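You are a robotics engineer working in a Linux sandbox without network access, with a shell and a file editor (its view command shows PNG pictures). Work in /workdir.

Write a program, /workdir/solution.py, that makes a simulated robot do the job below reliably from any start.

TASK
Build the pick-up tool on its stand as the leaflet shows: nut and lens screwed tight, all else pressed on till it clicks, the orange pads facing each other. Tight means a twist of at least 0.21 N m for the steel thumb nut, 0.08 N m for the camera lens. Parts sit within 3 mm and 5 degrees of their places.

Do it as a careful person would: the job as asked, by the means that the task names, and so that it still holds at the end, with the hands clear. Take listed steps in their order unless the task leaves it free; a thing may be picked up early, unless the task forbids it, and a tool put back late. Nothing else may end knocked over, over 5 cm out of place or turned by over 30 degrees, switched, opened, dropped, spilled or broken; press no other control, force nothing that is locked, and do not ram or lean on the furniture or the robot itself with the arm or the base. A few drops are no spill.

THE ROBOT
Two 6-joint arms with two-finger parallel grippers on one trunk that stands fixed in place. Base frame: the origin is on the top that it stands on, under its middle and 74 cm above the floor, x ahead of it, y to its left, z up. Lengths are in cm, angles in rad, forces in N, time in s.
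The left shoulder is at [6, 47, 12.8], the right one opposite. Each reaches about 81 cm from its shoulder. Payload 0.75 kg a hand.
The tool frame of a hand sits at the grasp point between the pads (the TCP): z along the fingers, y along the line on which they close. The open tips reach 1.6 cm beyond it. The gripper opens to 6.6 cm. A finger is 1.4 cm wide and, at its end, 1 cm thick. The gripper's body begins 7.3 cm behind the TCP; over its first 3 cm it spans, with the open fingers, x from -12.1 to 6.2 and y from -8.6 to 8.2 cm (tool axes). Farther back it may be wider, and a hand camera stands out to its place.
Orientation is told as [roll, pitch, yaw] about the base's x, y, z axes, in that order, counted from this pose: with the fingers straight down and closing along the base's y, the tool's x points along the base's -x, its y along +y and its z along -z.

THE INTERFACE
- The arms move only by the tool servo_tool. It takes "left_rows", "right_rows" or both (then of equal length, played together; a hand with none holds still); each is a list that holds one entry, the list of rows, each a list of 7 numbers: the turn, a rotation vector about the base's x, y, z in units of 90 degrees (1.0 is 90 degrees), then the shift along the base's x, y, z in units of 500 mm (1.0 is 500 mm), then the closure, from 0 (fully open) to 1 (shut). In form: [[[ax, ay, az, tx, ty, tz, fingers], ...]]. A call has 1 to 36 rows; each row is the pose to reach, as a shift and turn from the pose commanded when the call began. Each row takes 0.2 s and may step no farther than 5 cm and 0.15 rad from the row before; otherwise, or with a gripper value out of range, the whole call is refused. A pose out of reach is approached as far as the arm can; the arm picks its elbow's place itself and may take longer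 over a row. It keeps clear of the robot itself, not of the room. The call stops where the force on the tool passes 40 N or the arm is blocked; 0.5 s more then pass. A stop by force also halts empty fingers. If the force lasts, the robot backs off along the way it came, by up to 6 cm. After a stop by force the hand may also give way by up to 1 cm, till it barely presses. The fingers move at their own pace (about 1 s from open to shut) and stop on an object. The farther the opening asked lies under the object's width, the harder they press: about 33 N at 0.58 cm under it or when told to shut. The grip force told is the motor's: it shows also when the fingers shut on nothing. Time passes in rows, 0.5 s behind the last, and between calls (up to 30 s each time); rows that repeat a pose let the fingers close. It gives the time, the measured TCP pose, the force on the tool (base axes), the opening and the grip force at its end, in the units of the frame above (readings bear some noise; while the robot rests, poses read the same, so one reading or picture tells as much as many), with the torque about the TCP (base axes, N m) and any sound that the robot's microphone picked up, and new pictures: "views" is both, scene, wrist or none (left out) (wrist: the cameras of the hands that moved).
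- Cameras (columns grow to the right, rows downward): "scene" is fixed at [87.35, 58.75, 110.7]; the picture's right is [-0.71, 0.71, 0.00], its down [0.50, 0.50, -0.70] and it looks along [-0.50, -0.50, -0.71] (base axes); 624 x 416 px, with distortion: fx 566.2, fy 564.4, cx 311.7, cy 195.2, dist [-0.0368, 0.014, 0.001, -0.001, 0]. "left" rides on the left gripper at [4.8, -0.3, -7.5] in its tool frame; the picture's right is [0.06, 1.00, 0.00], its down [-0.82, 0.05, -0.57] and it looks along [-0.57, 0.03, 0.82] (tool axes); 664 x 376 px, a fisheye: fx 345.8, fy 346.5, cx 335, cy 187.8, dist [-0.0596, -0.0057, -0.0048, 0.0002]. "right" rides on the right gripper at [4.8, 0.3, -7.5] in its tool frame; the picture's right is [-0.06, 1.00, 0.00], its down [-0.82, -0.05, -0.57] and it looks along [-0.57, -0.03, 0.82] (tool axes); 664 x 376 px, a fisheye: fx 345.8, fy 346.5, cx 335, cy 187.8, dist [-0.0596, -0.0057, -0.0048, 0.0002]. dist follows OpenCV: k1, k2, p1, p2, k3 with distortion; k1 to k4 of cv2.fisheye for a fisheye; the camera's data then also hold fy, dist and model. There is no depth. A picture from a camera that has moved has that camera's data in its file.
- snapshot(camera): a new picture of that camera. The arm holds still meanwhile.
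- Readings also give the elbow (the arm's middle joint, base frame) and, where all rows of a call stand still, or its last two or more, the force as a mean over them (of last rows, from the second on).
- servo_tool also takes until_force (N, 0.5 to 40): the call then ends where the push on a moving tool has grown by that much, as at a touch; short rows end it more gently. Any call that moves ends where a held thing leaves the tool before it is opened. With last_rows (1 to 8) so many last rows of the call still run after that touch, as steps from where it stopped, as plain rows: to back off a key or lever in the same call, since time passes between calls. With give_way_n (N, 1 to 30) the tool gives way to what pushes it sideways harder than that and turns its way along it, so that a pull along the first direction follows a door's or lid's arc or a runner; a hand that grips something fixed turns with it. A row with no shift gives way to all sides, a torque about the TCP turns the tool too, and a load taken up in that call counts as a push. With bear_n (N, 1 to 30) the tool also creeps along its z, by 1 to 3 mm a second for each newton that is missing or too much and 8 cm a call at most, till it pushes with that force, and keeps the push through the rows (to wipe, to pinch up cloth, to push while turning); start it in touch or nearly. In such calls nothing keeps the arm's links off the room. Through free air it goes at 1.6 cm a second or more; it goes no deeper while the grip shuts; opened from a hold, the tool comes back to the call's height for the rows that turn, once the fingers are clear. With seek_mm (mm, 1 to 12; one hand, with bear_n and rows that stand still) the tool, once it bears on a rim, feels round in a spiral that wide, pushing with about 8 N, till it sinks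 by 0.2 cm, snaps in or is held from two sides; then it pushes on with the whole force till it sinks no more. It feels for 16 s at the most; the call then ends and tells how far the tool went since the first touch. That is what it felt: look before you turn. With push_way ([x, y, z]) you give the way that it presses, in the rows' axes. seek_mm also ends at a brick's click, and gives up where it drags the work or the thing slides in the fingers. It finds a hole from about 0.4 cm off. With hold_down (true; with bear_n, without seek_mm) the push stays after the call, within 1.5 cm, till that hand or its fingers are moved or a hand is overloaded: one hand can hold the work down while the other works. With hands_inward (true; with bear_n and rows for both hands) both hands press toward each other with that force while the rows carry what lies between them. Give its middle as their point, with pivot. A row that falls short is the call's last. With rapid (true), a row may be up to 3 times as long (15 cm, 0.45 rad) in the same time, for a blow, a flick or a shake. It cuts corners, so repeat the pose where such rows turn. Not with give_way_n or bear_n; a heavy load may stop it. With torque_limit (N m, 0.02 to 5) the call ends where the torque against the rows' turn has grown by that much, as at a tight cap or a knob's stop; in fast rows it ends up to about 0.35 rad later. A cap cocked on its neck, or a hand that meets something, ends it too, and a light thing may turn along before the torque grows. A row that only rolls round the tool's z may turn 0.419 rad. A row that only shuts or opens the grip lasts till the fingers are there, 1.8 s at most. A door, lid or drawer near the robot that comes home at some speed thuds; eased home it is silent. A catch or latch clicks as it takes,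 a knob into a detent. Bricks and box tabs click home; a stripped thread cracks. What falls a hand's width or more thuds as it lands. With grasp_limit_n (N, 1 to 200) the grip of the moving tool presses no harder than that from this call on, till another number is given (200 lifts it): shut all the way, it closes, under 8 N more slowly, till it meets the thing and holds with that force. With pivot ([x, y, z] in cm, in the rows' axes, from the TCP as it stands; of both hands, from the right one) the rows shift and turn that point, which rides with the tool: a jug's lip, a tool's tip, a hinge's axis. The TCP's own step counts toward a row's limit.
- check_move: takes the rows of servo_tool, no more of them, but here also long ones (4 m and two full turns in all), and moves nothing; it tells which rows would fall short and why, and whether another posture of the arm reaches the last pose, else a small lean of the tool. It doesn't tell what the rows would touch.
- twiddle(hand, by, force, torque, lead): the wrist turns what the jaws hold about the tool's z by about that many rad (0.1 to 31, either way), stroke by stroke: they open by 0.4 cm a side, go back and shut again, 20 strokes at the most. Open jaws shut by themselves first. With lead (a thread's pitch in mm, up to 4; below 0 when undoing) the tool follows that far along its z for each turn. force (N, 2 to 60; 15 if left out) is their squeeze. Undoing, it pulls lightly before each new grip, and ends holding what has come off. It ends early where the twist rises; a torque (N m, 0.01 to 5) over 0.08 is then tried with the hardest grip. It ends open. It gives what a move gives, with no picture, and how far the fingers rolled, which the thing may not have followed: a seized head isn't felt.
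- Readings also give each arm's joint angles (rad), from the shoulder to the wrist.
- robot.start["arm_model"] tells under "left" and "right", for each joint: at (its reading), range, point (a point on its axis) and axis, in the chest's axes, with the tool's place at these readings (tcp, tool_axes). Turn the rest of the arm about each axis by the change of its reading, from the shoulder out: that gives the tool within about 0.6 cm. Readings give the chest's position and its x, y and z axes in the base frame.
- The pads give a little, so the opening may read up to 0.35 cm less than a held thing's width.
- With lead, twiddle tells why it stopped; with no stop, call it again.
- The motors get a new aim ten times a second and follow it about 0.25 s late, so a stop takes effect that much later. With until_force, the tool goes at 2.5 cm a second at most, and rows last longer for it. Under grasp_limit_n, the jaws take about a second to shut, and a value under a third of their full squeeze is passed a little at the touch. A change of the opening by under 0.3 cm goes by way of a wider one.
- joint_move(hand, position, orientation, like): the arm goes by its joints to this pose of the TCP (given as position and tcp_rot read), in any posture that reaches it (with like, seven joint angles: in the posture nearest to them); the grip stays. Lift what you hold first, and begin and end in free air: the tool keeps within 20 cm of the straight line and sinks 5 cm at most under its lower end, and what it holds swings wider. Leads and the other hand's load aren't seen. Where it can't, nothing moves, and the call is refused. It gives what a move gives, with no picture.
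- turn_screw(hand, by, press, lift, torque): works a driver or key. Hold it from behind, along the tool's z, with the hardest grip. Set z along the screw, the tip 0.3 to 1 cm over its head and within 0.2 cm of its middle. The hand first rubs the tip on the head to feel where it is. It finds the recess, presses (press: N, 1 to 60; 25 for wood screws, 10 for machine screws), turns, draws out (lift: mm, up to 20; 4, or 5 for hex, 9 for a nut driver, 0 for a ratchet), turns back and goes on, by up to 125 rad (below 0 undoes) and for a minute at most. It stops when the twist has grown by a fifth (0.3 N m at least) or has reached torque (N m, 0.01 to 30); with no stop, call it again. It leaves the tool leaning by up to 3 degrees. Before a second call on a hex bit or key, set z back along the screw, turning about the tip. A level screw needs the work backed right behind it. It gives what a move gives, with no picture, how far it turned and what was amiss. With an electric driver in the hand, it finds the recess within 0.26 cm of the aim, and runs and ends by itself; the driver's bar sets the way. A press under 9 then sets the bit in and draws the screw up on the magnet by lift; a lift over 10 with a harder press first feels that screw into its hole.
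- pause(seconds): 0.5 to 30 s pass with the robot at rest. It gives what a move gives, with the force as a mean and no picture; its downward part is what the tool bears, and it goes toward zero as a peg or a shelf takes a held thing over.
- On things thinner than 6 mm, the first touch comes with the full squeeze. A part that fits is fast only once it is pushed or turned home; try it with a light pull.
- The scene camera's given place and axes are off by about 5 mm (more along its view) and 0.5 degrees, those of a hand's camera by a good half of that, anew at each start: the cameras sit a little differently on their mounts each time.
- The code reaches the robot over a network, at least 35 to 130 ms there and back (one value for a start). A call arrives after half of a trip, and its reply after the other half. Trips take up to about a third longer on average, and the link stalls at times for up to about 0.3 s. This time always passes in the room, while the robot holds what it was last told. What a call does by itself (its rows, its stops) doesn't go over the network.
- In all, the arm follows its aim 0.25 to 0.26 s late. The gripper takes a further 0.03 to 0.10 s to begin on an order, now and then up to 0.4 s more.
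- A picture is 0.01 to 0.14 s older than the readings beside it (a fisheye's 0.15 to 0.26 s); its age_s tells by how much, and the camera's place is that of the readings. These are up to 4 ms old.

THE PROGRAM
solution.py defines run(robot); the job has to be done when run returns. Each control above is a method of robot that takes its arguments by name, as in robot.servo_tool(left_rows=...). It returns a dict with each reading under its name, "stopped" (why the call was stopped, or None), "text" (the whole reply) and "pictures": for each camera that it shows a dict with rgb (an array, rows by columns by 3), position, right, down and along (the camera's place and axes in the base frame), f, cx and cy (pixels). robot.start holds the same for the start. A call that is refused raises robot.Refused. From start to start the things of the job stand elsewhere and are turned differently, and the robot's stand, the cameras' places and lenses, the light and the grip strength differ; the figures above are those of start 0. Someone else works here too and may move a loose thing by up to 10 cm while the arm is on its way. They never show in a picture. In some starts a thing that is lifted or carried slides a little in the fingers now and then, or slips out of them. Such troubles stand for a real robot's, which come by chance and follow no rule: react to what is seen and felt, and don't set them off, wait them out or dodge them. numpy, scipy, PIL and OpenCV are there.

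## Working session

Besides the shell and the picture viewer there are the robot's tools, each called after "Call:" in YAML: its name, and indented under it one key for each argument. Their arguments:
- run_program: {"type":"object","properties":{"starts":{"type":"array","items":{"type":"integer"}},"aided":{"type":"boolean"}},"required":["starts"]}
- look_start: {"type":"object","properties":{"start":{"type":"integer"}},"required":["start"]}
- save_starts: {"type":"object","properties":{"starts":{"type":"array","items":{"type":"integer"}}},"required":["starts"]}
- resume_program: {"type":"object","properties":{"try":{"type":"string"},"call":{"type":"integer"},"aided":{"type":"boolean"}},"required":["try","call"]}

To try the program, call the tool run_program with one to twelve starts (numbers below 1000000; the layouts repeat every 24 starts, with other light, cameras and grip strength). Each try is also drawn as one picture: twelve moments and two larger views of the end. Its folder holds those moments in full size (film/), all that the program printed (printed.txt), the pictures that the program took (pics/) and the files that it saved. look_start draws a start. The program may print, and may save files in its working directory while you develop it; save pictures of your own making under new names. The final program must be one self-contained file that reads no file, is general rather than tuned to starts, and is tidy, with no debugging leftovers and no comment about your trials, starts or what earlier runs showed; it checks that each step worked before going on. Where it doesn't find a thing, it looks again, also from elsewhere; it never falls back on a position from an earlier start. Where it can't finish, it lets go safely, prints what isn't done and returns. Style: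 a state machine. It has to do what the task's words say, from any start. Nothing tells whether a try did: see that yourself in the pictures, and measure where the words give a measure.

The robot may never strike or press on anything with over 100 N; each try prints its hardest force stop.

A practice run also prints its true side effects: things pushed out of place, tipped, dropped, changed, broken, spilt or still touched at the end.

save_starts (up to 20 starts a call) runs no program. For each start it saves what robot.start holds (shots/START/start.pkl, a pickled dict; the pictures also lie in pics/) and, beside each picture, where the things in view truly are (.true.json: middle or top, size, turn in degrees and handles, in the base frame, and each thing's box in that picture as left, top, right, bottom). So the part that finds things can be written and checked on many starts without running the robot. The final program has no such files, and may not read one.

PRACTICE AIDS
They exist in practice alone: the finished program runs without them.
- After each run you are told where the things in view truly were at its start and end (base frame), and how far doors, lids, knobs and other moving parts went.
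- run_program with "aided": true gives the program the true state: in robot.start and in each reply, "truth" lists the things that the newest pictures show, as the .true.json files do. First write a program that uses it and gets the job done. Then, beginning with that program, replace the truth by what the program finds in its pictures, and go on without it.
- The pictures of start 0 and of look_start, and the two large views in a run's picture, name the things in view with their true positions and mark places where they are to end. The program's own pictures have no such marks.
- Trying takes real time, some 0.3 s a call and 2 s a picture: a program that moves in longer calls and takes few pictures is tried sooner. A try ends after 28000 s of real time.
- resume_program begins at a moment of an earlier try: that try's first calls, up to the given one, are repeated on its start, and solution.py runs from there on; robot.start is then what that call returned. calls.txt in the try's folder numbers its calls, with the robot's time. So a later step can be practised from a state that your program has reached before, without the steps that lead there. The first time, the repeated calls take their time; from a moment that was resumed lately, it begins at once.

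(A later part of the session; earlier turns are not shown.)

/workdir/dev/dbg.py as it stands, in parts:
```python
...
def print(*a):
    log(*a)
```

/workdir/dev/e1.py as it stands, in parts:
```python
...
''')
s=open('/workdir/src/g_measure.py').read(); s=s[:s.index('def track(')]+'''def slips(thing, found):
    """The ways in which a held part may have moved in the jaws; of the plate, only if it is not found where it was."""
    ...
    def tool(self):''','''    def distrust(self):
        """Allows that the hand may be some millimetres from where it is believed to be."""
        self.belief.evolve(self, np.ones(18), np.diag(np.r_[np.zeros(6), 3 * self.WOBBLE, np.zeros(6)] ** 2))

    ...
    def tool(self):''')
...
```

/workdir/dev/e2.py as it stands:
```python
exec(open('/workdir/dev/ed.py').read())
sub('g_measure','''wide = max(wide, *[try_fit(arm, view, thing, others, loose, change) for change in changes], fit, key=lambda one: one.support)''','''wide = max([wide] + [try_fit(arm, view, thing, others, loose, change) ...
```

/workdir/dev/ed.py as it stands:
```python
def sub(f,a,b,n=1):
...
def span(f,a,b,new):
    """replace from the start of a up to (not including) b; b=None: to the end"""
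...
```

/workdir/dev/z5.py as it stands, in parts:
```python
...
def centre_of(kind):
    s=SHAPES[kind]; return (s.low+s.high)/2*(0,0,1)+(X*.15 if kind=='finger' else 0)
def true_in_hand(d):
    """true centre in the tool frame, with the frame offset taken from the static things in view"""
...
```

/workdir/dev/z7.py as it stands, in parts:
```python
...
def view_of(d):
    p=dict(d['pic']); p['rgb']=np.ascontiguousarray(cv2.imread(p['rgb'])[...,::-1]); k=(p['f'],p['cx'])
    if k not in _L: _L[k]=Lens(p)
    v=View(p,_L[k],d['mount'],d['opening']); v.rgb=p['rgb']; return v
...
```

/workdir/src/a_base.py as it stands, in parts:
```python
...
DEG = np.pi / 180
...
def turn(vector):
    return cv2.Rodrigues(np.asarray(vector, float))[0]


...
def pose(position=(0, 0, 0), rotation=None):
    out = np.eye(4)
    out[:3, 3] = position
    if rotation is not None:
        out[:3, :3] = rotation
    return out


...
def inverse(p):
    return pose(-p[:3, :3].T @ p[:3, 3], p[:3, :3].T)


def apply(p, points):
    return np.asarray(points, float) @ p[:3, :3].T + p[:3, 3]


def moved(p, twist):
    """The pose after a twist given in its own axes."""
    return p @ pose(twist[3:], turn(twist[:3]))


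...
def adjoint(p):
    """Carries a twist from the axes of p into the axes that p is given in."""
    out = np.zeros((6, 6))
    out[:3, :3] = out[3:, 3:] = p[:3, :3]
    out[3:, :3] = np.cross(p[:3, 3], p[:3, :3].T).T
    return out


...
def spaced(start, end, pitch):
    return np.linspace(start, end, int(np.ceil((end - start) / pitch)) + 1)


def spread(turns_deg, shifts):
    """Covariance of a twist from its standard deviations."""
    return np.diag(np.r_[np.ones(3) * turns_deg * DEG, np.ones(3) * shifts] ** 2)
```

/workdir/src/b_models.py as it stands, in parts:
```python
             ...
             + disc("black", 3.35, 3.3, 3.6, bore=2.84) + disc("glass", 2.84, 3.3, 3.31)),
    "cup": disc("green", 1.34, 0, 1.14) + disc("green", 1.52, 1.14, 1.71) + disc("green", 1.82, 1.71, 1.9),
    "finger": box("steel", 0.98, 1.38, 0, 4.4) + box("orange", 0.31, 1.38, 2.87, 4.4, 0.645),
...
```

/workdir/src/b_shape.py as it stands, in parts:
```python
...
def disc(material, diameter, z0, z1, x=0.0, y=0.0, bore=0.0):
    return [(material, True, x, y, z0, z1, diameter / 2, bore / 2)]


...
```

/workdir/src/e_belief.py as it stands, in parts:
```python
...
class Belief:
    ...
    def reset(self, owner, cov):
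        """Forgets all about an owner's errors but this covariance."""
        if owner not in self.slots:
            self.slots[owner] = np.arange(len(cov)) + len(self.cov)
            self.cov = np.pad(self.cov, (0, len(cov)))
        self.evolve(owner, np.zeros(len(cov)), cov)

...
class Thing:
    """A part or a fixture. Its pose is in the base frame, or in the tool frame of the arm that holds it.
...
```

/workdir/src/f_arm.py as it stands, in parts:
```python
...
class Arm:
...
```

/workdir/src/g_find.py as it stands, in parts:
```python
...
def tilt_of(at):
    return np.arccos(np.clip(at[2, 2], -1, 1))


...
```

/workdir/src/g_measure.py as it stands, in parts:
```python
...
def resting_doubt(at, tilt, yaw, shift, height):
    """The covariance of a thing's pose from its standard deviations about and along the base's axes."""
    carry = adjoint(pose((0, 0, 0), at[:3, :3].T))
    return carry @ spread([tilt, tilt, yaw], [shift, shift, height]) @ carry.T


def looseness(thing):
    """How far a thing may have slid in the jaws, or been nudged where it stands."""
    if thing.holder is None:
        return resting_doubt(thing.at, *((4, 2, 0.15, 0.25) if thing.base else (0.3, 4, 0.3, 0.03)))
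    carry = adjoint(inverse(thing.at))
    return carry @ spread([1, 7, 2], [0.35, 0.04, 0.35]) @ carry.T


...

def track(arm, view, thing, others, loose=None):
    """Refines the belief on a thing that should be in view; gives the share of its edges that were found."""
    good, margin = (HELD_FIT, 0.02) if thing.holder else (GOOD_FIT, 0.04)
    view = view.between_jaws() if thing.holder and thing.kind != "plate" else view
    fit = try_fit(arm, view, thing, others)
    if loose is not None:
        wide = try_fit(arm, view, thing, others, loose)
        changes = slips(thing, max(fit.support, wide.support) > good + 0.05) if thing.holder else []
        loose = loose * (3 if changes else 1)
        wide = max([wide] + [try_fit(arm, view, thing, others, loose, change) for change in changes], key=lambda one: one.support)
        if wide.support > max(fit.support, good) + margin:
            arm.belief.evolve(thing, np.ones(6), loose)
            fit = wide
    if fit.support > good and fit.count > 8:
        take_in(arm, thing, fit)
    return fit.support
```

```bash
cd /workdir && cat src/i_plan.py; cat dev/dbg.py; cat dev/z5.py dev/z6.py
```

```text
# ----------------------------------------------------------------------------------------
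# Choosing the hand and the grip for a part
# ----------------------------------------------------------------------------------------


class Seat(namedtuple("Seat", "base place")):
    """A pose on a thing, or on the bench if there is no base."""

    def at(self, height=0.0):
        return raised(self.base.at @ self.place if self.base else self.place, height)

    def turned(self, angle):
        return Seat(self.base, self.place @ flat(0, 0, 0, angle))


Plan = namedtuple("Plan", "cost arm part grip width seat")
LEANS = (0, -12, 12, -24, 24, -36)
DUCKING_LEANS = (-48, -52, -56, -60)
STEEP_LEANS = (28, 32, 36, *DUCKING_LEANS)
NARROW = ("vacuum block", "gripper body", "finger")


def priced(plans, price):
    """The plans that have a price, with it added to their cost; the cheapest first."""
    plans = (plan._replace(cost=plan.cost + price(plan)) for plan in plans)
    return sorted((plan for plan in plans if plan.cost < np.inf), key=lambda plan: plan.cost)


def key_of(arm, tool):
    return (arm, *np.round(tool[:3].ravel(), 2))


@cache
def over_bench(lean):
    """A leaning hand, as low as it may go."""
    tool = downward(0, 0, 0, 0, lean * DEG)
    return raised(tool, -min(apply(tool, jaw_points(2))[:, 2].min() - 0.1, apply(tool, BODY_POINTS)[:, 2].min() - 0.7))


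def puttings(kind, grip):
    """The best way each to put a held part down so that it will stand, lie, or stay upside down: cost and pose."""
    shape, best = SHAPES[kind], {}
    rests = [(tilt_of(poses[0]), 10 * DEG) for poses in resting_poses(kind)]
    rests[0] = (0.0, max(4 * DEG, shape.tipping - 17 * DEG))
    for lean in range(-88, 37, 4):
        at = over_bench(lean) @ inverse(grip)
        for tilt, margin in rests:
            if abs(tilt_of(at) - tilt) < margin:
                drop, turnings = at[2, 3] + shape.lowest(at[:3, :3]), round(tilt / (90 * DEG))
                cost = 20 * turnings + abs(tilt_of(at) - tilt) / (4 * DEG) + 4 * max(drop, 0)
                if drop < 1.2 * shape.radius - 0.3 and cost < best.get(turnings, [np.inf])[0]:
                    best[turnings] = cost, flat(*-apply(at, shape.middle)[:2], max(-drop, 0)) @ at
    return best.values()


class Planner:
    """Plans for one part, among the things as they stand now or among other obstacles."""

    def __init__(self, cell, part, obstacles=None):
        self.cell, self.part, self.how = cell, part, HANDLING[part.kind]
        self.obstacles = obstacles or cell.obstacles()
        self.picking_costs, self.onward_costs, self.verdicts = {}, {}, {}

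    def mounting(self, seat, detour):
        """The best way to put the part on a seat, or to move it first if that saves more than the cost of a detour."""
        leans = LEANS[:1] if self.part.kind in THREADS else LEANS
        placings = priced(self.holds(flat(0, 0), leans, seat), self.placing_cost)
        turned = [plan._replace(grip=flat(0, 0, 0, angle) @ plan.grip, seat=seat.turned(-angle))
                  for plan in placings for angle in self.how.turns if tilt_of(self.part.at) < 30 * DEG]
        direct = self.best_allowed(priced(turned, self.picking_cost))
        if not placings or direct and direct.cost < placings[0].cost + detour + 4:
            return direct
        move = self.best_allowed(priced(self.movings(placings), lambda plan: detour))
        return min(filter(None, (direct, move)), key=lambda plan: plan.cost, default=None)

    def moving(self):
        """The best way to put the part on a free spot."""
        return self.best_allowed(self.movings([]))

    def gripping(self):
        """The best way to grip the part where it is."""
        return self.best_allowed(self.picks())

    def ducking(self):
        """The best way to grip the part where it is, from under a wider one that overhangs it."""
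        holds = self.holds(self.part.at, DUCKING_LEANS, Seat(None, self.part.at))
        return self.best_allowed(priced([plan._replace(grip=plan.grip @ flat(0.9, 0)) for plan in holds], self.picking_cost))

    def picks(self):
        """The ways to take the part as it is; a standing finger may be taken askew, as the jaws turn it square."""
        at = self.part.at
        skews = (0, -20, 20) if self.part.kind == "finger" and at[2, 2] > 0.8 else (0,)
        return priced(self.holds(at, LEANS + STEEP_LEANS, Seat(None, at), skews), self.picking_cost)

    def holds(self, at, leans, seat, skews=(0,)):
        """The ways to hold the part if it stands so; leaning costs, and so does gripping a narrow part askew or endwise."""
        kind = self.part.kind
        return [Plan(min((lean / 12) ** 2, abs(lean) / 6) + abs(skew) / 4 + 3 * (kind in NARROW and at[2, 2] > 0.8 > abs(grip[1, 1])),
                     arm, self.part, grip, width, seat)
                for lean, skew in product(leans, skews) for grip, width in grips(kind, at, lean * DEG, skew * DEG)
                for arm in self.cell.arms]

    def picking_cost(self, plan):
        """The cost of taking the part so; dearer where a like try has failed."""
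        tool = self.part.at @ plan.grip
        key = key_of(plan.arm, tool)
        if key not in self.picking_costs:
            failures = sum(arm is plan.arm and np.sum(was[:3, :3] * tool[:3, :3]) > 2.8 for arm, was in self.cell.failed)
            opening = min(plan.width + 1.2, FULL_OPENING)
            self.picking_costs[key] = hand_cost(plan.arm, tool, opening, self.obstacles) + 3 * failures
        return self.picking_costs[key]

    def placing_cost(self, plan):
        """The cost of holding the part on its seat; the camera should see the stand, and a thread needs room to turn."""
        arm, kind, tool = plan.arm, self.part.kind, plan.seat.at() @ plan.grip
        cost = strain(arm, raised(tool, self.how.entry + 1))
        if cost == np.inf:
            return cost
        opening, obstacles = plan.width + 0.8, self.cell.obstacles(self.part, more=[Thing(kind, plan.seat.at())])
        cost += hand_cost(arm, tool, opening, obstacles)
        if plan.seat.base:
            points = [(x, y, STAND_TOP) for x in range(-9, 10, 3) for y in (-4, 0, 4)]
            pixels = arm.lens.project(apply(inverse(tool @ arm.mount) @ self.cell.all_of("stand")[0].at, points))
            cost += 1.5 * (1 - np.mean((pixels > (60, 0)).all(1) & (pixels < (600, 230)).all(1)))
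        if plan.seat.base and kind in THREADS and cost < np.inf:
            cost += 3 * strain(arm, raised(tool, 2))
            cost += sum(hand_cost(arm, tool @ flat(0, 0, 0, roll), opening + 0.3, obstacles) for roll in (-0.9, 0.9)) / 4
        return cost

    def guard_cost(self, arm, tool):
        """A cost for a pose that the robot's guard against meeting itself barely allows; infinite if it does not."""
        key = key_of(arm, tool)
        if key not in self.verdicts and len(self.verdicts) < 90:
            allowed = self.cell.allowed
            self.verdicts[key] = np.inf if not allowed(arm, tool) else 0 if allowed(arm, tool, 0.7) else 4
        return self.verdicts.get(key, np.inf)

    def best_allowed(self, plans):
        best = None
        for plan in plans:
            if best and plan.cost >= best.cost:
                break
            cost = plan.cost
            for at in (self.part.at, plan.seat.at()):
                cost += self.guard_cost(plan.arm, at @ plan.grip) if cost < np.inf else 0
            if cost < (best.cost if best else np.inf):
                best = plan._replace(cost=cost)
        return best

    def free_spots(self):
        """Spots all over the bench where the part can be put, each with a cost for its nearness to other things."""
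        obstacles, spots = self.cell.obstacles(self.part), []
        grid = [np.array([[x, y, 0.2]]) for x in range(14, 37, 2) for y in range(-30, 31, 2)]
        rooms = [min(obstacles.room(spot, 0.1), obstacles.surroundings.room(spot) - 4) - self.part.shape.radius for spot in grid]
        costs = [max(0, 6 - room) + np.hypot(spot[0, 0] - 24, spot[0, 1] / 2) / 10 for room, spot in zip(rooms, grid)]
        for k in np.argsort(costs):
            if rooms[k] > 1 and len(spots) < 14 and all(np.linalg.norm(grid[k][0, :2] - spot) > 5 for _, spot in spots):
                spots.append((costs[k], grid[k][0, :2]))
        return spots

    def onward_cost(self, spot, at, stands, placings):
        """How hard it would be to go on from where the part is put down: to mount it, or else to stand it up."""
        yaw = yaw_of(at) if stands else np.arctan2(at[1, 2], at[0, 2])
        key = (*spot, round(yaw / (15 * DEG)), stands)
        if key not in self.onward_costs:
            if stands:
                period = 2 * np.pi / len(self.how.turns)
                yaws = [yaw + period * round(wrap(yaw_of(plan.seat.at()) - yaw) / period) for plan in placings]
                costs = [plan.cost + strain(plan.arm, flat(*spot, 0, yaw) @ plan.grip) for plan, yaw in zip(placings, yaws)]
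            else:
                costs = [hand_cost(arm, downward(*spot, 2, yaw, 28 * DEG), 3, self.obstacles) for arm in self.cell.arms]
            self.onward_costs[key] = min(min(costs, default=0), 40)
        return self.onward_costs[key]

    def movings(self, placings):
        """The ways to put the part on a free spot, more upright than it is if that can be, and handy for what follows."""
        placings = [plan for arm in self.cell.arms for plan in [plan for plan in placings if plan.arm is arm][:6]]
        ways = sorted(((plan.cost + cost, at, plan) for plan in self.picks() for cost, at in puttings(self.part.kind, plan.grip)),
                      key=lambda way: way[0])
        spots, plans, taken = self.free_spots(), [], []
        for cost, at, plan in ways:
            if taken.count(plan.arm) < 6 and len(self.verdicts) < 70 and self.guard_cost(plan.arm, self.part.at @ plan.grip) < np.inf:
                taken.append(plan.arm)
                for crowding, spot in spots:
                    for place in (flat(*spot, 0, yaw) @ at for yaw in ROUND[::2]):
                        if strain(plan.arm, place @ plan.grip) < 5:
                            onward = self.onward_cost(spot, place, cost - plan.cost < 20, placings)
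                            plans.append(plan._replace(cost=cost + crowding + onward, seat=Seat(None, place)))
        likely = sorted(plans, key=lambda plan: plan.cost + 2 * strain(plan.arm, plan.seat.place @ plan.grip))
        return priced(likely[:250], self.placing_cost)
import os,glob,functools
cv2.setNumThreads(1)
R=None; _print=print
def log(*a): _print(f'[{R.n} {R.last["t"]:.0f}s]',*a,flush=True)
def hy(T): return f"{yaw_of(T@pose((0,0,0),DOWN))/DEG:.0f}/{np.degrees(np.arcsin(np.clip(T[2,0],-1,1))):.0f}"
def desc(p): return f"{p.part.kind} {p.part.at[:2,3].round()} {p.arm.side[0]} c{p.cost:.1f} w{p.width:.2f} {hy(p.part.at@p.grip)}>{hy(p.seat.at()@p.grip)}"+('' if p.seat.base else f' MOVE to {p.seat.place[:3,3]} up{p.seat.place[2,2]:.1f}')
def rel(seat,at):
    d=inverse(seat.at())@at; return np.r_[d[:3,3]*10,np.degrees([np.arctan2(d[0,2],d[2,2]),np.arctan2(d[1,2],d[2,2]),yaw_of(d)])].round(1)
def hook(cls,name):
    def deco(after):
        f=getattr(cls,name)
        @functools.wraps(f)
        def g(s,*a,**k):
            r=f(s,*a,**k); after(r,s,*a,**k); return r
        setattr(cls,name,g)
    return deco
_obs=World.observe
def observe(s,a,loose=()):
    was=a.held.at if a.held else None
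    r=_obs(s,a,loose)
    log(' see',' '.join(f'{t.kind[:4]}:{t.support*100:.0f}' for t in s.things if t.support), f'SLID {(a.held.at-was)[:3,3]*10} {twist_between(was,a.held.at)[:3]/DEG}' if a.held and np.linalg.norm((a.held.at-was)[:3,3])>.15 else '')
    return r
World.observe=observe
@hook(World,'merit')
def _(r,s,shot,t): log(' merit',t.kind,round(r,2))
@hook(World,'prune')
def _(r,s): log('SURVEY missing',s.missing())
def gs(r): return ' '.join(f"{k[:4]}{m:.2f}({at[0,3]:.0f},{at[1,3]:.0f},{at[2,3]:.1f},t{tilt_of(at)/DEG:.0f})" for m,k,at in sorted(r,key=lambda g:-g[0])[:6])
_distinct=distinct
def distinct(g,least):
    r=_distinct(g,least)
    if least!=SURE and g: log(' hints' if least==0 else f' inspected>{least:.2f}',gs(r if least==0 else list({(x[1],round(tilt_of(x[2]))):x for x in sorted(g,key=lambda x:x[0])}.values())))
    return r
TR=[]
_miss=Arm.miss
def trace(name):
    f=getattr(Arm,name)
    def g(s,*a,**k):
        goal=a[0]; tr=[]; ramp=s.ramp
        def ramp2(*aa,**kk):
            r=ramp(*aa,**kk); tr.append(-_miss(s,goal)*10); return r
        tr.append(-_miss(s,goal)*10); s.ramp=ramp2; sn=s.snaps
        try: r=f(s,*a,**k)
        finally: del s.ramp
        s.last_sink=tr[-1]
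        if name=='press' or s.held or not r or len(a)>1:
            log(f' {name}',r if name=='sink' else a[1],'SNAP' if s.snaps>sn else '',' '.join('%.1f/%.0f'%(t[2],np.hypot(*t[:2])*10) for t in tr),'xy',tr[-1][:2].round(1))
        return r
    setattr(Arm,name,g)
for _n in ('sink','press'): trace(_n)
@hook(Cell,'insert')
def _(r,s,a,seat): log(' inserted',r,rel(seat,a.tool@a.held.at),'grip',a.reply[a.side+'_grasp_force'])
@hook(Cell,'stroke')
def _(r,s,a,angle,rows,sq,tw): log(f' stroke {r[0]:.2f}/{angle:.2f} {r[1]} sq{sq} tw{tw} at',a.last_sink.round(1))
@hook(Cell,'stroke_range')
def _(r,s,a,part): log(' range',np.round(r,2),'at',round(a.q[5],2))
@hook(Arm,'reset_aim')
def _(r,s): log(' reset_aim')
@hook(Cell,'sits')
def _(r,s,a,part,seat,h,least): s.last_sit=rel(seat,part.at)
@hook(Job,'check')
def _(r,s):
    p=s.plan; tr=[t for t in truth_list(R.truth or []) if KIND[t['name']]==p.part.kind]
    t=min(tr,key=lambda t:np.hypot(*(p.part.at[:2,3]-t['centre'][:2])),default=None)
    log('CHECK',p.part.kind,r.name,f'sup{p.part.support:.2f}',s.cell.last_sit,'' if t is None else f"true {t['centre'][:2]} z{t['foot_top_z'][0]} yaw{t['yaw']} tilt{t['tilt']}")
_reseat=Cell.reseat
def reseat(s,p,q):
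    log('RESEAT',q,desc(p).split(' MOVE')[0]); r=_reseat(s,p,q); log(' reseated',r); return r
Cell.reseat=reseat
_choose=Job.choose
def choose(s):
    register(); r=s.cell.robot
    for o in s.cell.arms+[s.cell]: o.robot=None
    pickle.dump(s,open(f'state{R.nread}.pkl','wb'))
    for o in s.cell.arms+[s.cell]: o.robot=r
    n=R.nread; t0=time.time(); st=_choose(s); log(f'== state{n} real {time.time()-R.t0:.0f}s',desc(s.plan) if st is State.PICK else st.name,f'({time.time()-t0:.0f}s)'); return st
Job.choose=choose
class TooLong(Exception): pass
def run(robot):
    global R
    R=Logged(robot); R.nread=0; rec=R._rec
    def _rec(name,kw,r):
        rec(name,kw,r)
        if time.time()-R.t0>4300: raise TooLong()
        if 'left_position' in r:
            R.nread=R.n; R.last=r
            if r.get('heard') or r['stopped'] or 'out of reach' in r['text']: log('  !',r.get('heard') or '',(r['stopped'] or notes(r)[:160]*(not r.get('heard'))).replace('; the commanded pose is now the measured one',''))
    R._rec=_rec
    if robot.start['t']>0:
        run_,n=open('/workdir/dev/resume.txt').read().split(); job=load_state(run_,int(n)); c=job.cell; R.n=R.nread=int(n)
        for o in c.arms+[c]: o.robot=R
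        for t in c.things+c.fixtures: t.shape=SHAPES[t.kind]
        for a in c.arms: a.take(robot.start)
        for a in c.arms:
            if np.abs(a.aim-a.q).max()>.045: a.sag=np.array([0,-.02,.005,0,-.015,0]); a.lead=np.zeros(6); a.reset_aim(); a.hold(2); a.free=True
        job.run(State.CHOOSE)
    else:
        try: Job(R).run()
        except TooLong: log('END cut short')
    log('END real',round(time.time()-R.t0))
def print(*a):
    log(*a)
exec(open('/workdir/dev/load.py').read())
from itertools import groupby
D=[d for f in sorted(glob.glob('v/held_0*.pkl')) for d in pickle.load(open(f,'rb'))]
def centre_of(kind):
    s=SHAPES[kind]; return (s.low+s.high)/2*(0,0,1)+(X*.15 if kind=='finger' else 0)
def true_in_hand(d):
    """true centre in the tool frame, with the frame offset taken from the static things in view"""
    if not d['truth']: return None
    c=np.array(d['truth']['centre']); offs=[];w=[]
    for kind,at,t in d['statics']:
        if t and t['tilt']<5:
            o=apply(at,centre_of(kind))-t['centre']
            if np.linalg.norm(o)<1.5: offs.append(o); w.append(1/(9+np.sum((np.array(t['centre'])-c)**2)))
    if not offs: return None
    return apply(inverse(d['tool']),c+np.average(offs,0,w))
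if __name__=='__main__' and len(sys.argv)>1:
  for key,G in groupby(D,lambda d:(d['run'],d['id'])):
    G=list(G)
    if G[0]['kind'] in sys.argv[1:]:
        print(key,G[0]['kind'],'c0',(apply(G[0]['at0'],centre_of(G[0]['kind']))*10).round(1))
        for d in G:
            c=centre_of(d['kind']); t=true_in_hand(d); c0=apply(d['at0'],c)
            print('   ',d['n'],d['phase'][:6].ljust(6),'true-c0',None if t is None else ((t-c0)*10).round(1),'est-c0',((apply(d['at'],c)-c0)*10).round(1),'tilt true',d['truth'] and d['truth']['tilt'],'est %.0f c0 %.0f'%(tilt_of(d['tool']@d['at'])/DEG,tilt_of(d['tool']@d['at0'])/DEG),'sup %.2f'%d['support'])
exec(open('/workdir/dev/z5.py').read().split("\nif __name__")[0])
import collections
S=collections.defaultdict(list)
for key,G in groupby(D,lambda d:(d['run'],d['id'])):
    G=list(G)
    for i,d in enumerate(G):
        if i>2: break
        c=centre_of(d['kind']); t=true_in_hand(d); c0=apply(d['at0'],c)
        if t is None or i==0: continue
        e=np.r_[(t-c0)*10,(apply(d['at'],c)-t)*10,d['truth']['tilt']-tilt_of(d['tool']@d['at0'])/DEG,d['truth']['tilt']-tilt_of(d['tool']@d['at'])/DEG]
        if np.abs(e[:3]).max()>2 or abs(e[6])>3.5: print(d['run'][-3:],d['n'],d['kind'],d['phase'],'true-c0',e[:3].round(1),'est-true',e[3:6].round(1),'tilt true',d['truth']['tilt'],'c0 %.0f est %.0f'%(tilt_of(d['tool']@d['at0'])/DEG,tilt_of(d['tool']@d['at'])/DEG),'lean %.0f'%(np.arcsin(d['tool'][2,0])/DEG))
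        else: S[d['kind']].append(e)
for k,v in S.items():
    v=np.array(v); print(k.ljust(14),len(v),'c0 err mean',(-v[:,:3].mean(0)).round(1),'sd',v[:,:3].std(0).round(1),'| est err mean',v[:,3:6].mean(0).round(1),'sd',v[:,3:6].std(0).round(1),'| tilt rms',np.sqrt((v[:,6:]**2).mean(0)).round(1))
```

```bash
cd /workdir && cat src/c_view.py; cat dev/z4.py dev/z7.py dev/z8.py; ls -la v/held_*
```

```text
# ----------------------------------------------------------------------------------------
# Pictures, and fitting a model's edges to them
# ----------------------------------------------------------------------------------------


class Lens:
    """The fisheye model of a hand's camera."""

    def __init__(self, picture):
        self.focal = np.array([picture["f"], picture["fy"]], float)
        self.centre = np.array([picture["cx"], picture["cy"]], float)
        self.dist = np.array(picture["dist"], float)
        self.height, self.width = picture["rgb"].shape[:2]
        self.angles = np.linspace(0, 1.25, 600)
        self.radii = self._radius(self.angles)
        self.grid = np.dstack(np.meshgrid(np.arange(self.width), np.arange(self.height))).astype(float)
        self.grid_rays = self.rays(self.grid)

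    def _radius(self, angle):
        s = angle * angle
        k = self.dist
        return angle * (1 + s * (k[0] + s * (k[1] + s * (k[2] + s * k[3]))))

    def project(self, points):
        r = np.hypot(points[..., 0], points[..., 1]) + 1e-12
        scale = self._radius(np.minimum(np.arctan2(r, points[..., 2]), 1.4)) / r
        return points[..., :2] * scale[..., None] * self.focal + self.centre

    def rays(self, pixels):
        d = (np.asarray(pixels, float) - self.centre) / self.focal
        r = np.hypot(d[..., 0], d[..., 1]) + 1e-12
        angle = np.interp(r, self.radii, self.angles)
        return np.concatenate([d * (np.sin(angle) / r)[..., None], np.cos(angle)[..., None]], -1)


def sample(image, pixels, how=cv2.INTER_LINEAR):
    """The image's values at an array of pixel positions; zero outside it."""
    rows = np.asarray(pixels, np.float32).reshape(-1, 2)
    padded = np.zeros((-(-max(len(rows), 1) // 256) * 256, 2), np.float32)
    padded[:len(rows)] = rows
    values = cv2.remap(image, padded.reshape(-1, 256, 2), None, how)
    return values.reshape(len(padded), -1)[:len(rows)].reshape(np.shape(pixels)[:-1] + image.shape[2:])


class View:
    """One picture of a hand's camera, with its colours scaled so that the bench has a set colour."""

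    FINGER = [[(0.55, -0.03, 1.65), (-0.6, -0.03, 1.65), (0.55, 0.15, 1.65), (-0.9, -0.03, -6.5),
               (0.9, 3.3, -3.8), (0.9, 3.3, -7.0), (1.3, 0.0, -7.0)],
              [(1.3, 0.7, -3.6), (2.0, 0.7, -3.9), (2.9, 0.7, -5.2), (1.3, 3.2, -3.6), (2.0, 2.6, -3.9),
               (2.9, 2.3, -5.2), (2.9, 0.1, -7.4), (2.9, 4.0, -7.4), (0.9, 0.0, -6.0)]]

    def __init__(self, picture, lens, mount, opening):
        self.lens = lens
        self.clear = self._clear_part(mount, opening, (-1, 1))
        rgb = picture["rgb"].astype(np.float32)
        some = rgb[::4, ::4][self.clear[::4, ::4] > 0]
        bluish = some[(some[:, 2] > 1.12 * some[:, 0] + 4) & (some[:, 1] > some[:, 0]) & (some[:, 1] > 70)]
        bench = np.median(bluish if len(bluish) > 200 else some, axis=0)
        self.image = rgb * (TABLE_COLOUR / bench).astype(np.float32)
        smooth = cv2.GaussianBlur(self.image, (0, 0), 0.6)
        self.slope_x = cv2.Scharr(smooth, cv2.CV_32F, 1, 0, scale=1 / 32)
        self.slope_y = cv2.Scharr(smooth, cv2.CV_32F, 0, 1, scale=1 / 32)

    def between_jaws(self):
        """The same view for a part that the jaws cannot hide, as it lies wholly between them."""
        view = copy(self)
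        view.clear = self._clear_part()
        return view

    def _clear_part(self, mount=None, opening=0.0, sides=()):
        """The part of the picture that neither the fingers nor the lens's rim hide."""
        lens = self.lens
        clear = (lens.grid_rays[..., 2] > np.cos(1.03)).astype(np.uint8)
        share = np.linspace(0, 1, 8)[:, None, None, None]
        for side, corners in product(sides, self.FINGER):
            corners = apply(inverse(mount), (np.array(corners) + (0, opening / 2, 0)) * (1, side, 1))
            pixels = lens.project(corners[:, None] * share + corners * (1 - share)).reshape(-1, 2)
            cv2.fillConvexPoly(clear, cv2.convexHull(pixels.round().astype(np.int32)), 0)
        return cv2.erode(clear, np.ones((7, 7), np.uint8), borderValue=0)


class Outline:
    """The edge points of a shape that a view can see, with the colour step expected across each."""

    def __init__(self, view, shape, seen_at, hiders=(), on_table=False, up=Z):
        lens = view.lens
        back = inverse(seen_at)
        eye = back[:3, 3]
        points, along = shape.edges(eye)
        local = apply(seen_at, points)
        pixels = lens.project(local)
        keep = sample(view.clear, pixels, cv2.INTER_NEAREST) > 0
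        points, along, local, pixels = points[keep], along[keep], local[keep], pixels[keep]
        distance = np.linalg.norm(local, axis=1)
        keep = shape.cast(eye, unit(points - eye))[0] > distance - 0.08
        stretch = lens.project(local + 0.01 * along @ seen_at[:3, :3].T) - pixels
        normals = unit(stretch)[:, ::-1] * (1, -1)
        sides, depths, colours = [], [], []
        for side in (-1, 1):
            reach, piece, face, light = shape.shade(eye, lens.rays(pixels + side * 1.2 * normals) @ seen_at[:3, :3], up)
            colours.append(np.where(np.isfinite(reach)[:, None], blend(FACE_COLOURS[shape.material[piece]], light), TABLE_COLOUR))
            sides.append(np.where(np.isfinite(reach), shape.material[piece] * 3 + face, -1))
            depths.append(np.minimum(reach, 1e3))
            for other, other_at in hiders:
                rays = lens.rays(pixels + side * 3 * normals) @ other_at[:3, :3]
                keep &= other.cast(inverse(other_at)[:3, 3], rays)[0] > distance
        keep &= (sides[0] != sides[1]) | (np.abs(depths[0] - depths[1]) > 1)
        known = (sides[0] // 3 != sides[1] // 3) & (on_table | (np.minimum(*sides) >= 0))
        contrast = (colours[1] - colours[0]) * known[:, None]
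        self.contrast = (unit(contrast) * (np.linalg.norm(contrast, axis=1, keepdims=True) > 60))[keep]
        self.weight = np.minimum(np.linalg.norm(stretch, axis=1) * 100 * shape.step / 4, 1)[keep]
        self.points, self.pixels, self.normals = points[keep], pixels[keep], normals[keep]

    def strength(self, view, shifts):
        """How strong a matching edge the picture has at each point, for each shift of the points."""
        at = self.pixels[:, None] + shifts
        slope = (sample(view.slope_x, at) * self.normals[:, :1, None]
                 + sample(view.slope_y, at) * self.normals[:, 1:, None])
        size = np.linalg.norm(slope, axis=2)
        agree = np.einsum("nsc,nc->ns", slope, self.contrast) / (size + 1e-6)
        agree = np.where(self.contrast.any(1)[:, None], np.clip(0.6 + agree, 0.1, 1), 1)
        return size * agree * (sample(view.clear, at, cv2.INTER_NEAREST) > 0)


def pixel_jacobian(lens, seen_at, points):
    """How the points' pixels move with a twist of the shape."""
    local = apply(seen_at, points)
    pixels = lens.project(local)
    by_shift = np.stack([(lens.project(local + 1e-4 * seen_at[:3, k]) - pixels) / 1e-4 for k in range(3)], 2)
    return np.concatenate([np.cross(points[:, None], by_shift), by_shift], 2)


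class Fit:
    """A shape's pose in a camera's frame, refined on the picture's edges from a guess with a covariance."""

    NOISE = 1.2

    def __init__(self, view, shape, guess, doubt, search=0, hiders=(), on_table=False, start=None, up=Z):
        self.view, self.guess, self.prior = view, guess, np.linalg.inv(doubt)
        self.seen_at = guess if start is None else start
        self.information, self.pull, self.support, self.count = np.zeros((6, 6)), np.zeros(6), 0.0, 0.0
        for stage, widths in enumerate([()] * bool(search) + [(4, 3, 2.5, 2), (2, 1.5, 1.2, 1), (1, 0.8, 0.7, 0.7)]):
            self.outline = Outline(view, shape, self.seen_at, hiders, on_table, up)
            if len(self.outline.points) < 8:
                self.support = 0.0
                return
            if widths:
                self._refine(widths)
            else:
                self._search(search)
        self.doubt = np.linalg.inv(self.prior + self.information)

    def _search(self, reach):
        """Slides the whole outline over the picture and takes the best place."""
        outline = self.outline
        steps = np.arange(-reach, reach + 0.1, 1.5)
        shifts = np.dstack(np.meshgrid(steps, steps)).reshape(-1, 2)
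        few = np.linspace(0, len(outline.points) - 1, min(160, len(outline.points))).astype(int)
        for name in ("points", "pixels", "normals", "contrast", "weight"):
            setattr(outline, name, getattr(outline, name)[few])
        strength = outline.strength(self.view, shifts)
        score = outline.weight @ (strength / (strength + 8))
        best = shifts[np.argmax(score * (1 - 0.15 * (shifts ** 2).sum(1) / reach ** 2))]
        jacobian = pixel_jacobian(self.view.lens, self.seen_at, outline.points).reshape(-1, 6) / np.sqrt(len(few))
        wanted = np.tile(best, len(few)) / np.sqrt(len(few))
        step = np.linalg.solve(jacobian.T @ jacobian + self.prior, jacobian.T @ wanted)
        self.seen_at = moved(self.seen_at, step)

    def _refine(self, widths):
        outline, lens = self.outline, self.view.lens
        offsets = np.arange(-2.5 * widths[0] - 1, 2.5 * widths[0] + 1.1, 0.5)
        profile = outline.strength(self.view, outline.normals[:, None] * offsets[:, None])
        before, here, after = profile[:, :-2], profile[:, 1:-1], profile[:, 2:]
        peak = (here > before) & (here >= after) & (here > 1.5)
        place = offsets[1:-1] + 0.25 * (before - after) / np.minimum(before - 2 * here + after, -1e-6) * peak
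        worth = peak * here ** 2 / (here ** 2 + 6.0 ** 2)
        for width in widths:
            jacobian = np.einsum("nk,nkj->nj", outline.normals, pixel_jacobian(lens, self.seen_at, outline.points))
            now = ((lens.project(apply(self.seen_at, outline.points)) - outline.pixels) * outline.normals).sum(1)
            miss = place - now[:, None]
            belief = worth * np.exp(-0.5 * (miss / width) ** 2)
            total = belief.sum(1) + 1e-9
            weight = outline.weight * total / (total + 0.25)
            residual = (belief * miss).sum(1) / total
            scaled = jacobian.T * weight / max(self.NOISE, width) ** 2
            self.information = scaled @ jacobian
            step = np.linalg.solve(self.information + self.prior,
                                   scaled @ residual + self.prior @ twist_between(self.seen_at, self.guess))
            self.pull = scaled @ residual - self.information @ step
            self.seen_at = moved(self.seen_at, step)
        self.count = outline.weight.sum()
        self.support = outline.weight @ belief.max(1) / self.count
# replays whole runs, recording every observation of a held part
exec(open('/workdir/dev/rp.py').read())
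import inspect
OUT=[]; cur={}
_lift=Cell.lift
def lift(s,plan):
    a,p=plan.arm,plan.part; at=inverse(a.tool)@p.at; at[1,3]-=(at@plan.grip)[1,3]
    cur.update(at0=at,id=a.robot.n,grip=plan.grip); return _lift(s,plan)
Cell.lift=lift
_obs=World.observe
def obs(s,a,loose=()):
    if not a.held: return _obs(s,a,loose)
    t=a.held; pre=t.at.copy(); sh=_obs(s,a,loose); n=sh.view.n; R=a.robot
    fr=inspect.stack()[1]; tr=truth_list(R.truth or [])
    def tru(kind,at):
        c=apply(at,SHAPES[kind].middle); return min((x for x in tr if KIND[x['name']]==kind),key=lambda x:np.linalg.norm(c-x['centre']),default=None)
    hull=apply(a.sight(t)[0],t.shape.hull)
    hid=[(o.kind,a.sight(o)[0]) for o in s.things if o is not t and o.holder is None and o.shape.distance(apply(inverse(a.sight(o)[0]),hull)).min()<.5]
    pic=dict(R.C[n][3]['pictures'][a.side]); pic['rgb']=f'/workdir/runs/{RUN}/'+pic['rgb']
    OUT.append(dict(run=RUN,n=n,id=cur['id'],at0=cur['at0'],grip=cur['grip'],kind=t.kind,h=a.side,phase=fr.function,line=fr.lineno,pic=pic,mount=a.mount,opening=a.opening,tool=a.tool,pre=pre,at=t.at.copy(),support=t.support,
        mount_cov=a.belief.doubt({a:np.hstack([np.zeros((6,12)),np.eye(6)])}),truth=tru(t.kind,a.tool@t.at),hiders=hid,force=a.reply[a.side+'_grasp_force'],
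        statics=[(o.kind,o.at.copy(),tru(o.kind,o.at)) for o in s.things if o is not t and o.support>GOOD_FIT]))
    return sh
World.observe=obs
_choose=Job.choose
def choose(s):
    if s.chosen: raise Done('next')
    s.chosen=True; return _choose(s)
Job.choose=choose; Job.chosen=False
Job.search=lambda s:State.CHOOSE
for RUN in sys.argv[1:]:
    C=calls(RUN); S=states(RUN); OUT.clear()
    L=open(f'/workdir/runs/{RUN}/log.txt').read()
    for n,m in zip(S,S[1:]):
        if f'state{n} real' not in L or 'RESEAT' in L.split(f'state{n} real')[1].split('\n')[0]: continue
        k=len(OUT)
        try: j,R=play(RUN,m,C,frm=n+1)
        except Exception as e: print('ERR',RUN,n,repr(e)); continue
        print(RUN,n,len(OUT)-k,j.why if hasattr(j,'why') else '',flush=True)
    pickle.dump(OUT,open(f'/workdir/v/held_{RUN}.pkl','wb'))
exec(open('/workdir/dev/z5.py').read().split("\nif __name__")[0])
def view_of(d):
    p=dict(d['pic']); p['rgb']=np.ascontiguousarray(cv2.imread(p['rgb'])[...,::-1]); k=(p['f'],p['cx'])
    if k not in _L: _L[k]=Lens(p)
    v=View(p,_L[k],d['mount'],d['opening']); v.rgb=p['rgb']; return v
if __name__=='__main__' and len(sys.argv)>1:
    F=[d for d in D if d['kind']==sys.argv[1] and d['phase'] in('lift','bring')]; F=F[::max(1,len(F)//10)][:10]; ims=[]
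    for d in F:
        v=view_of(d).between_jaws(); s=SHAPES[d['kind']]
        f=Fit(v,s,inverse(d['mount'])@d['at0'],spread(.1,.05),0)
        ims.append(draw(v,[(s,f.seen_at,(0,0,255))],(380,420)))
    mont(ims,5,'v/m.png',1,[f"{d['run'][-3:]}.{d['n']}" for d in F])
exec(open('/workdir/dev/z7.py').read().rsplit("\nif __name__",1)[0])
def clean(kind):
    out=[]
    for key,G in groupby(D,lambda d:(d['run'],d['id'])):
        G=list(G)
        if G[0]['kind']!=kind: continue
        T=[(true_in_hand(d),d) for d in G[1:3]]; c=centre_of(kind)
        if T and all(t is not None and np.abs(t-apply(d['at0'],c)).max()<.2 and abs(d['truth']['tilt']-tilt_of(d['tool']@d['at0'])/DEG)<3 for t,d in T): out+=G[:3]
    return out
def bias(F,V,s,kind):
    E=[]
    for d,v in zip(F,V):
        f=Fit(v,s,inverse(d['mount'])@d['at0'],spread(.7,.5),0,up=(d['tool']@d['at0'])[2,:3]); E.append(np.r_[(d['mount']@f.seen_at-d['at0'])[:3,3]*10,f.support*10])
    E=np.array(E); return f'{np.median(E,0).round(1)} sd {E.std(0).round(1)}'
if __name__=='__main__':
    F=clean('cup'); V=[view_of(d).between_jaws() for d in F]; print(len(F))
    for a,b,c,h1,h2,h in [(1.34,1.52,1.82,1.14,1.71,1.9),(1.3,1.48,1.78,1.14,1.71,1.9),(1.3,1.48,1.76,1.14,1.71,1.9),(1.28,1.46,1.78,1.14,1.71,1.9),(1.3,1.48,1.78,1.14,1.8,1.9),(1.3,1.48,1.78,1.14,1.71,1.95),(1.3,1.48,1.78,1.14,1.71,1.85),(1.3,1.4,1.78,1.0,1.75,1.9)]:
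        s=Shape(disc("green",a,0,h1)+disc("green",b,h1,h2)+disc("green",c,h2,h)); print(a,b,c,h1,h2,h,bias(F,V,s,'cup'),flush=True)
    for k in ('finger','blue coupling','red coupling','lens','nut','camera','vacuum block','ring light','diffuser'):
        F=clean(k)[:24]; V=[view_of(d).between_jaws() for d in F]; print(k,len(F),bias(F,V,SHAPES[k],k),flush=True)
-rw-r--r-- 1 agent agent 161433 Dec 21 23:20 v/held_048_start147.pkl
-rw-r--r-- 1 agent agent 175412 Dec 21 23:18 v/held_048_start148.pkl
-rw-r--r-- 1 agent agent 151862 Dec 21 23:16 v/held_048_start151.pkl
-rw-r--r-- 1 agent agent 166984 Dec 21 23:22 v/held_048_start152.pkl
-rw-r--r-- 1 agent agent 156339 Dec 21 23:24 v/held_048_start153.pkl
-rw-r--r-- 1 agent agent 219073 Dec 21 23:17 v/held_048_start154.pkl
-rw-r--r-- 1 agent agent 142686 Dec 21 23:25 v/held_048_start160.pkl
-rw-r--r-- 1 agent agent 125781 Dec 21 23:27 v/held_048_start162.pkl
-rw-r--r-- 1 agent agent 141489 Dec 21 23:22 v/held_048_start163.pkl
```

```bash
cd /workdir && cat > dev/z9.py <<'EOF'
# re-tracks the held parts of the dataset with the current source; prints errors against the truth
exec(open('/workdir/dev/z7.py').read().rsplit("\nif __name__",1)[0])
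import collections
class Stub:
    sight=Arm.sight
    def __init__(s,d):
        s.belief=Belief(); s.belief.reset(s,block_diag(np.eye(12)*1e-12,d['mount_cov'])); s.mount=d['mount']; s.tool=d['tool']
    def correct(s,c): s.mount=moved(s.mount,c[12:])
    def joint_twists(s,f): return np.zeros((6,6))
def retrack(G):
    d=G[0]; a=Stub(d); t=Thing(d['kind'],d['at0'].copy()); t.holder=a; carry=adjoint(inverse(t.at))
    a.belief.reset(t,carry@GRASPED@carry.T); out=[]; t.knocked=False; ins=0
    for d in G:
        ins=ins+1 if d['phase']=='insert' else 0
        if ins==2 or d['phase']=='bring' and any(e['phase']=='insert' for e in G if e['n']<d['n']): t.knocked=True
        v=view_of(d); a.tool=d['tool']; a.mount=d['mount']; a.lens=v.lens; hs=[]
        for k,at in d['hiders']:
            h=Thing(k,a.tool@a.mount@at); hs.append(h)
        t.support=track(a,v,t,hs,looseness(t)); out.append((t.at.copy(),t.support,t.knocked))
    return out
def errs(d,at):
    c=centre_of(d['kind']); t=true_in_hand(d)
    return None if t is None else np.r_[(apply(at,c)-t)*10,tilt_of(d['tool']@at)/DEG-d['truth']['tilt']]
if __name__=='__main__':
    S=collections.defaultdict(list); part=int(sys.argv[1]); kinds=sys.argv[2:]
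    for i,(key,G) in enumerate(groupby(D,lambda d:(d['run'],d['id']))):
        G=list(G)
        if kinds and G[0]['kind'].split()[-1] not in kinds or G[0]['kind']=='plate' and not kinds or part<2 and i%2!=part: continue
        for j,(d,(at,sup,kn)) in enumerate(zip(G,retrack(G))):
            e,o,z=errs(d,at),errs(d,d['at']),errs(d,d['at0'])
            if e is None or j==0: continue
            bad=lambda e:np.abs(e[:2]).max()>1.5 or abs(e[2])>2.5 or abs(e[3])>4.5
            if bad(e) or bad(o) or bad(z): print(d['run'][-3:],d['n'],d['kind'][:6],d['phase'][:4],'K' if kn else ' ','new',e.round(0),'%.2f'%sup,'BAD' if bad(e) else '   ','old',o.round(0),'%.2f'%d['support'],'c0',z.round(0),flush=True)
            S[d['kind']].append(np.r_[e,o])
    for k,v in S.items():
        v=np.array(v); r=np.sqrt((v**2).mean(0)).round(1); m=np.median(np.abs(v),0).round(1); print(k.ljust(14),len(v),'rms new',r[:4],'old',r[4:],'med new',m[:4],'old',m[4:])
EOF
cat > /tmp/e.py <<'EOF'
exec(open('/workdir/dev/ed.py').read())
sub('b_models.py','''disc("green", 1.34, 0, 1.14) + disc("green", 1.52, 1.14, 1.71) + disc("green", 1.82, 1.71, 1.9)''','''disc("green", 1.3, 0, 1.14) + disc("green", 1.48, 1.14, 1.8) + disc("green", 1.78, 1.8, 1.9)''')
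span('g_measure.py','def looseness(thing):','def track(','''GRASPED = spread([0.7, 1, 1], [0.06, 0.04, 0.06])


def looseness(thing):
    """How far a thing may have slid or been knocked askew in the jaws, or been nudged where it stands."""
    if thing.holder is None:
        return resting_doubt(thing.at, *((4, 2, 0.15, 0.25) if thing.base else (0.3, 4, 0.3, 0.03)))
    if not thing.knocked:
        return resting_doubt(thing.holder.tool @ thing.at, 1, 1, 0.04, 0.25)
    carry = adjoint(inverse(thing.at))
    return carry @ spread([1, 7, 2], [0.35, 0.04, 0.35]) @ carry.T


def slips(thing, found):
    """The ways in which a held part may have moved in the jaws; of the plate, only if it is not found where it was."""
    if thing.kind == "plate":
        ways = () if found else product((-0.6, 0, 0.6, 1.2), range(-24, 25, 12), range(-24, 25, 8))
    else:
        ways = product(spaced(-1.6 if thing.knocked else 0, 1.6, 0.4), (0, -8, 8)[:3 if thing.knocked else 1], [0])
    down = Z if thing.knocked else -thing.holder.tool[2, :3]
    return [pose(down * slide, turn((0, pitch * DEG, spin * DEG))) for slide, pitch, spin in ways]


''')
EOF
cat dev/ed.py; python3 /tmp/e.py; sed -n 75,125p src/g_measure.py; head -20 dev/load.py
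```

```text
def sub(f,a,b,n=1):
    f='/workdir/src/'+f.removesuffix('.py')+'.py'; s=open(f).read(); assert s.count(a)==1 or (n==0 and a in s),(f,a,s.count(a)); open(f,'w').write(s.replace(a,b))
def span(f,a,b,new):
    """replace from the start of a up to (not including) b; b=None: to the end"""
    f='/workdir/src/'+f.removesuffix('.py')+'.py'; s=open(f).read(); assert s.count(a)==1,(f,a,s.count(a)); i=s.index(a); j=len(s) if b is None else s.index(b,i); open(f,'w').write(s[:i]+new+s[j:])

GOOD_FIT, HELD_FIT = 0.45, 0.33


def resting_doubt(at, tilt, yaw, shift, height):
    """The covariance of a thing's pose from its standard deviations about and along the base's axes."""
    carry = adjoint(pose((0, 0, 0), at[:3, :3].T))
    return carry @ spread([tilt, tilt, yaw], [shift, shift, height]) @ carry.T


GRASPED = spread([0.7, 1, 1], [0.06, 0.04, 0.06])


def looseness(thing):
    """How far a thing may have slid or been knocked askew in the jaws, or been nudged where it stands."""
    if thing.holder is None:
        return resting_doubt(thing.at, *((4, 2, 0.15, 0.25) if thing.base else (0.3, 4, 0.3, 0.03)))
    if not thing.knocked:
        return resting_doubt(thing.holder.tool @ thing.at, 1, 1, 0.04, 0.25)
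    carry = adjoint(inverse(thing.at))
    return carry @ spread([1, 7, 2], [0.35, 0.04, 0.35]) @ carry.T


def slips(thing, found):
    """The ways in which a held part may have moved in the jaws; of the plate, only if it is not found where it was."""
    if thing.kind == "plate":
        ways = () if found else product((-0.6, 0, 0.6, 1.2), range(-24, 25, 12), range(-24, 25, 8))
    else:
        ways = product(spaced(-1.6 if thing.knocked else 0, 1.6, 0.4), (0, -8, 8)[:3 if thing.knocked else 1], [0])
    down = Z if thing.knocked else -thing.holder.tool[2, :3]
    return [pose(down * slide, turn((0, pitch * DEG, spin * DEG))) for slide, pitch, spin in ways]


def track(arm, view, thing, others, loose=None):
    """Refines the belief on a thing that should be in view; gives the share of its edges that were found."""
    good, margin = (HELD_FIT, 0.02) if thing.holder else (GOOD_FIT, 0.04)
    view = view.between_jaws() if thing.holder and thing.kind != "plate" else view
    fit = try_fit(arm, view, thing, others)
    if loose is not None:
        wide = try_fit(arm, view, thing, others, loose)
        changes = slips(thing, max(fit.support, wide.support) > good + 0.05) if thing.holder else []
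        loose = loose * (3 if changes else 1)
        wide = max([wide] + [try_fit(arm, view, thing, others, loose, change) for change in changes], key=lambda one: one.support)
        if wide.support > max(fit.support, good) + margin:
            arm.belief.evolve(thing, np.ones(6), loose)
            fit = wide
    if fit.support > good and fit.count > 8:
        take_in(arm, thing, fit)
    return fit.support
import sys,glob,pickle,json,time
sys.path.insert(0,'/workdir'); sys.path.insert(0,'/workdir/dev')
from mont import mont
ORDER=[l.strip() for l in open('/workdir/src/ORDER') if l.strip()]
for _f in ORDER: exec(compile(open('/workdir/src/'+_f).read(),'/workdir/src/'+_f,'exec'))
np.set_printoptions(precision=2,suppress=True,linewidth=170)
def read_pose(r,h): return pose(r[h+'_position'],Rotation.from_euler('xyz',r[h+'_tcp_rot']).as_matrix()@DOWN)
def cam_pose(p):
    u,_,v=np.linalg.svd(np.array([p['right'],p['down'],p['along']],float).T); return pose(p['position'],u@v)
def nominal_mount(h):
    s=1 if h=='right' else -1
    u,_,v=np.linalg.svd(np.array([[-.06*s,.998,0],[-.817,-.049*s,-.575],[-.574,-.034*s,.818]]).T); return pose((4.75,.29*s,-7.55),u@v)
_L={}
def mkview(r,h):
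    p=r['pictures'][h]; k=(p['f'],p['cx'])
    if k not in _L: _L[k]=Lens(p)
    v=View(p,_L[k],nominal_mount(h),r[h+'_gripper_width']); v.read=read_pose(r,h); v.cam=v.read@nominal_mount(h); v.h=h; v.r=r; v.rgb=p['rgb']; return v
def old_views(runs=('005_start2','006_start2')):
    out={}
    for run in runs:
```

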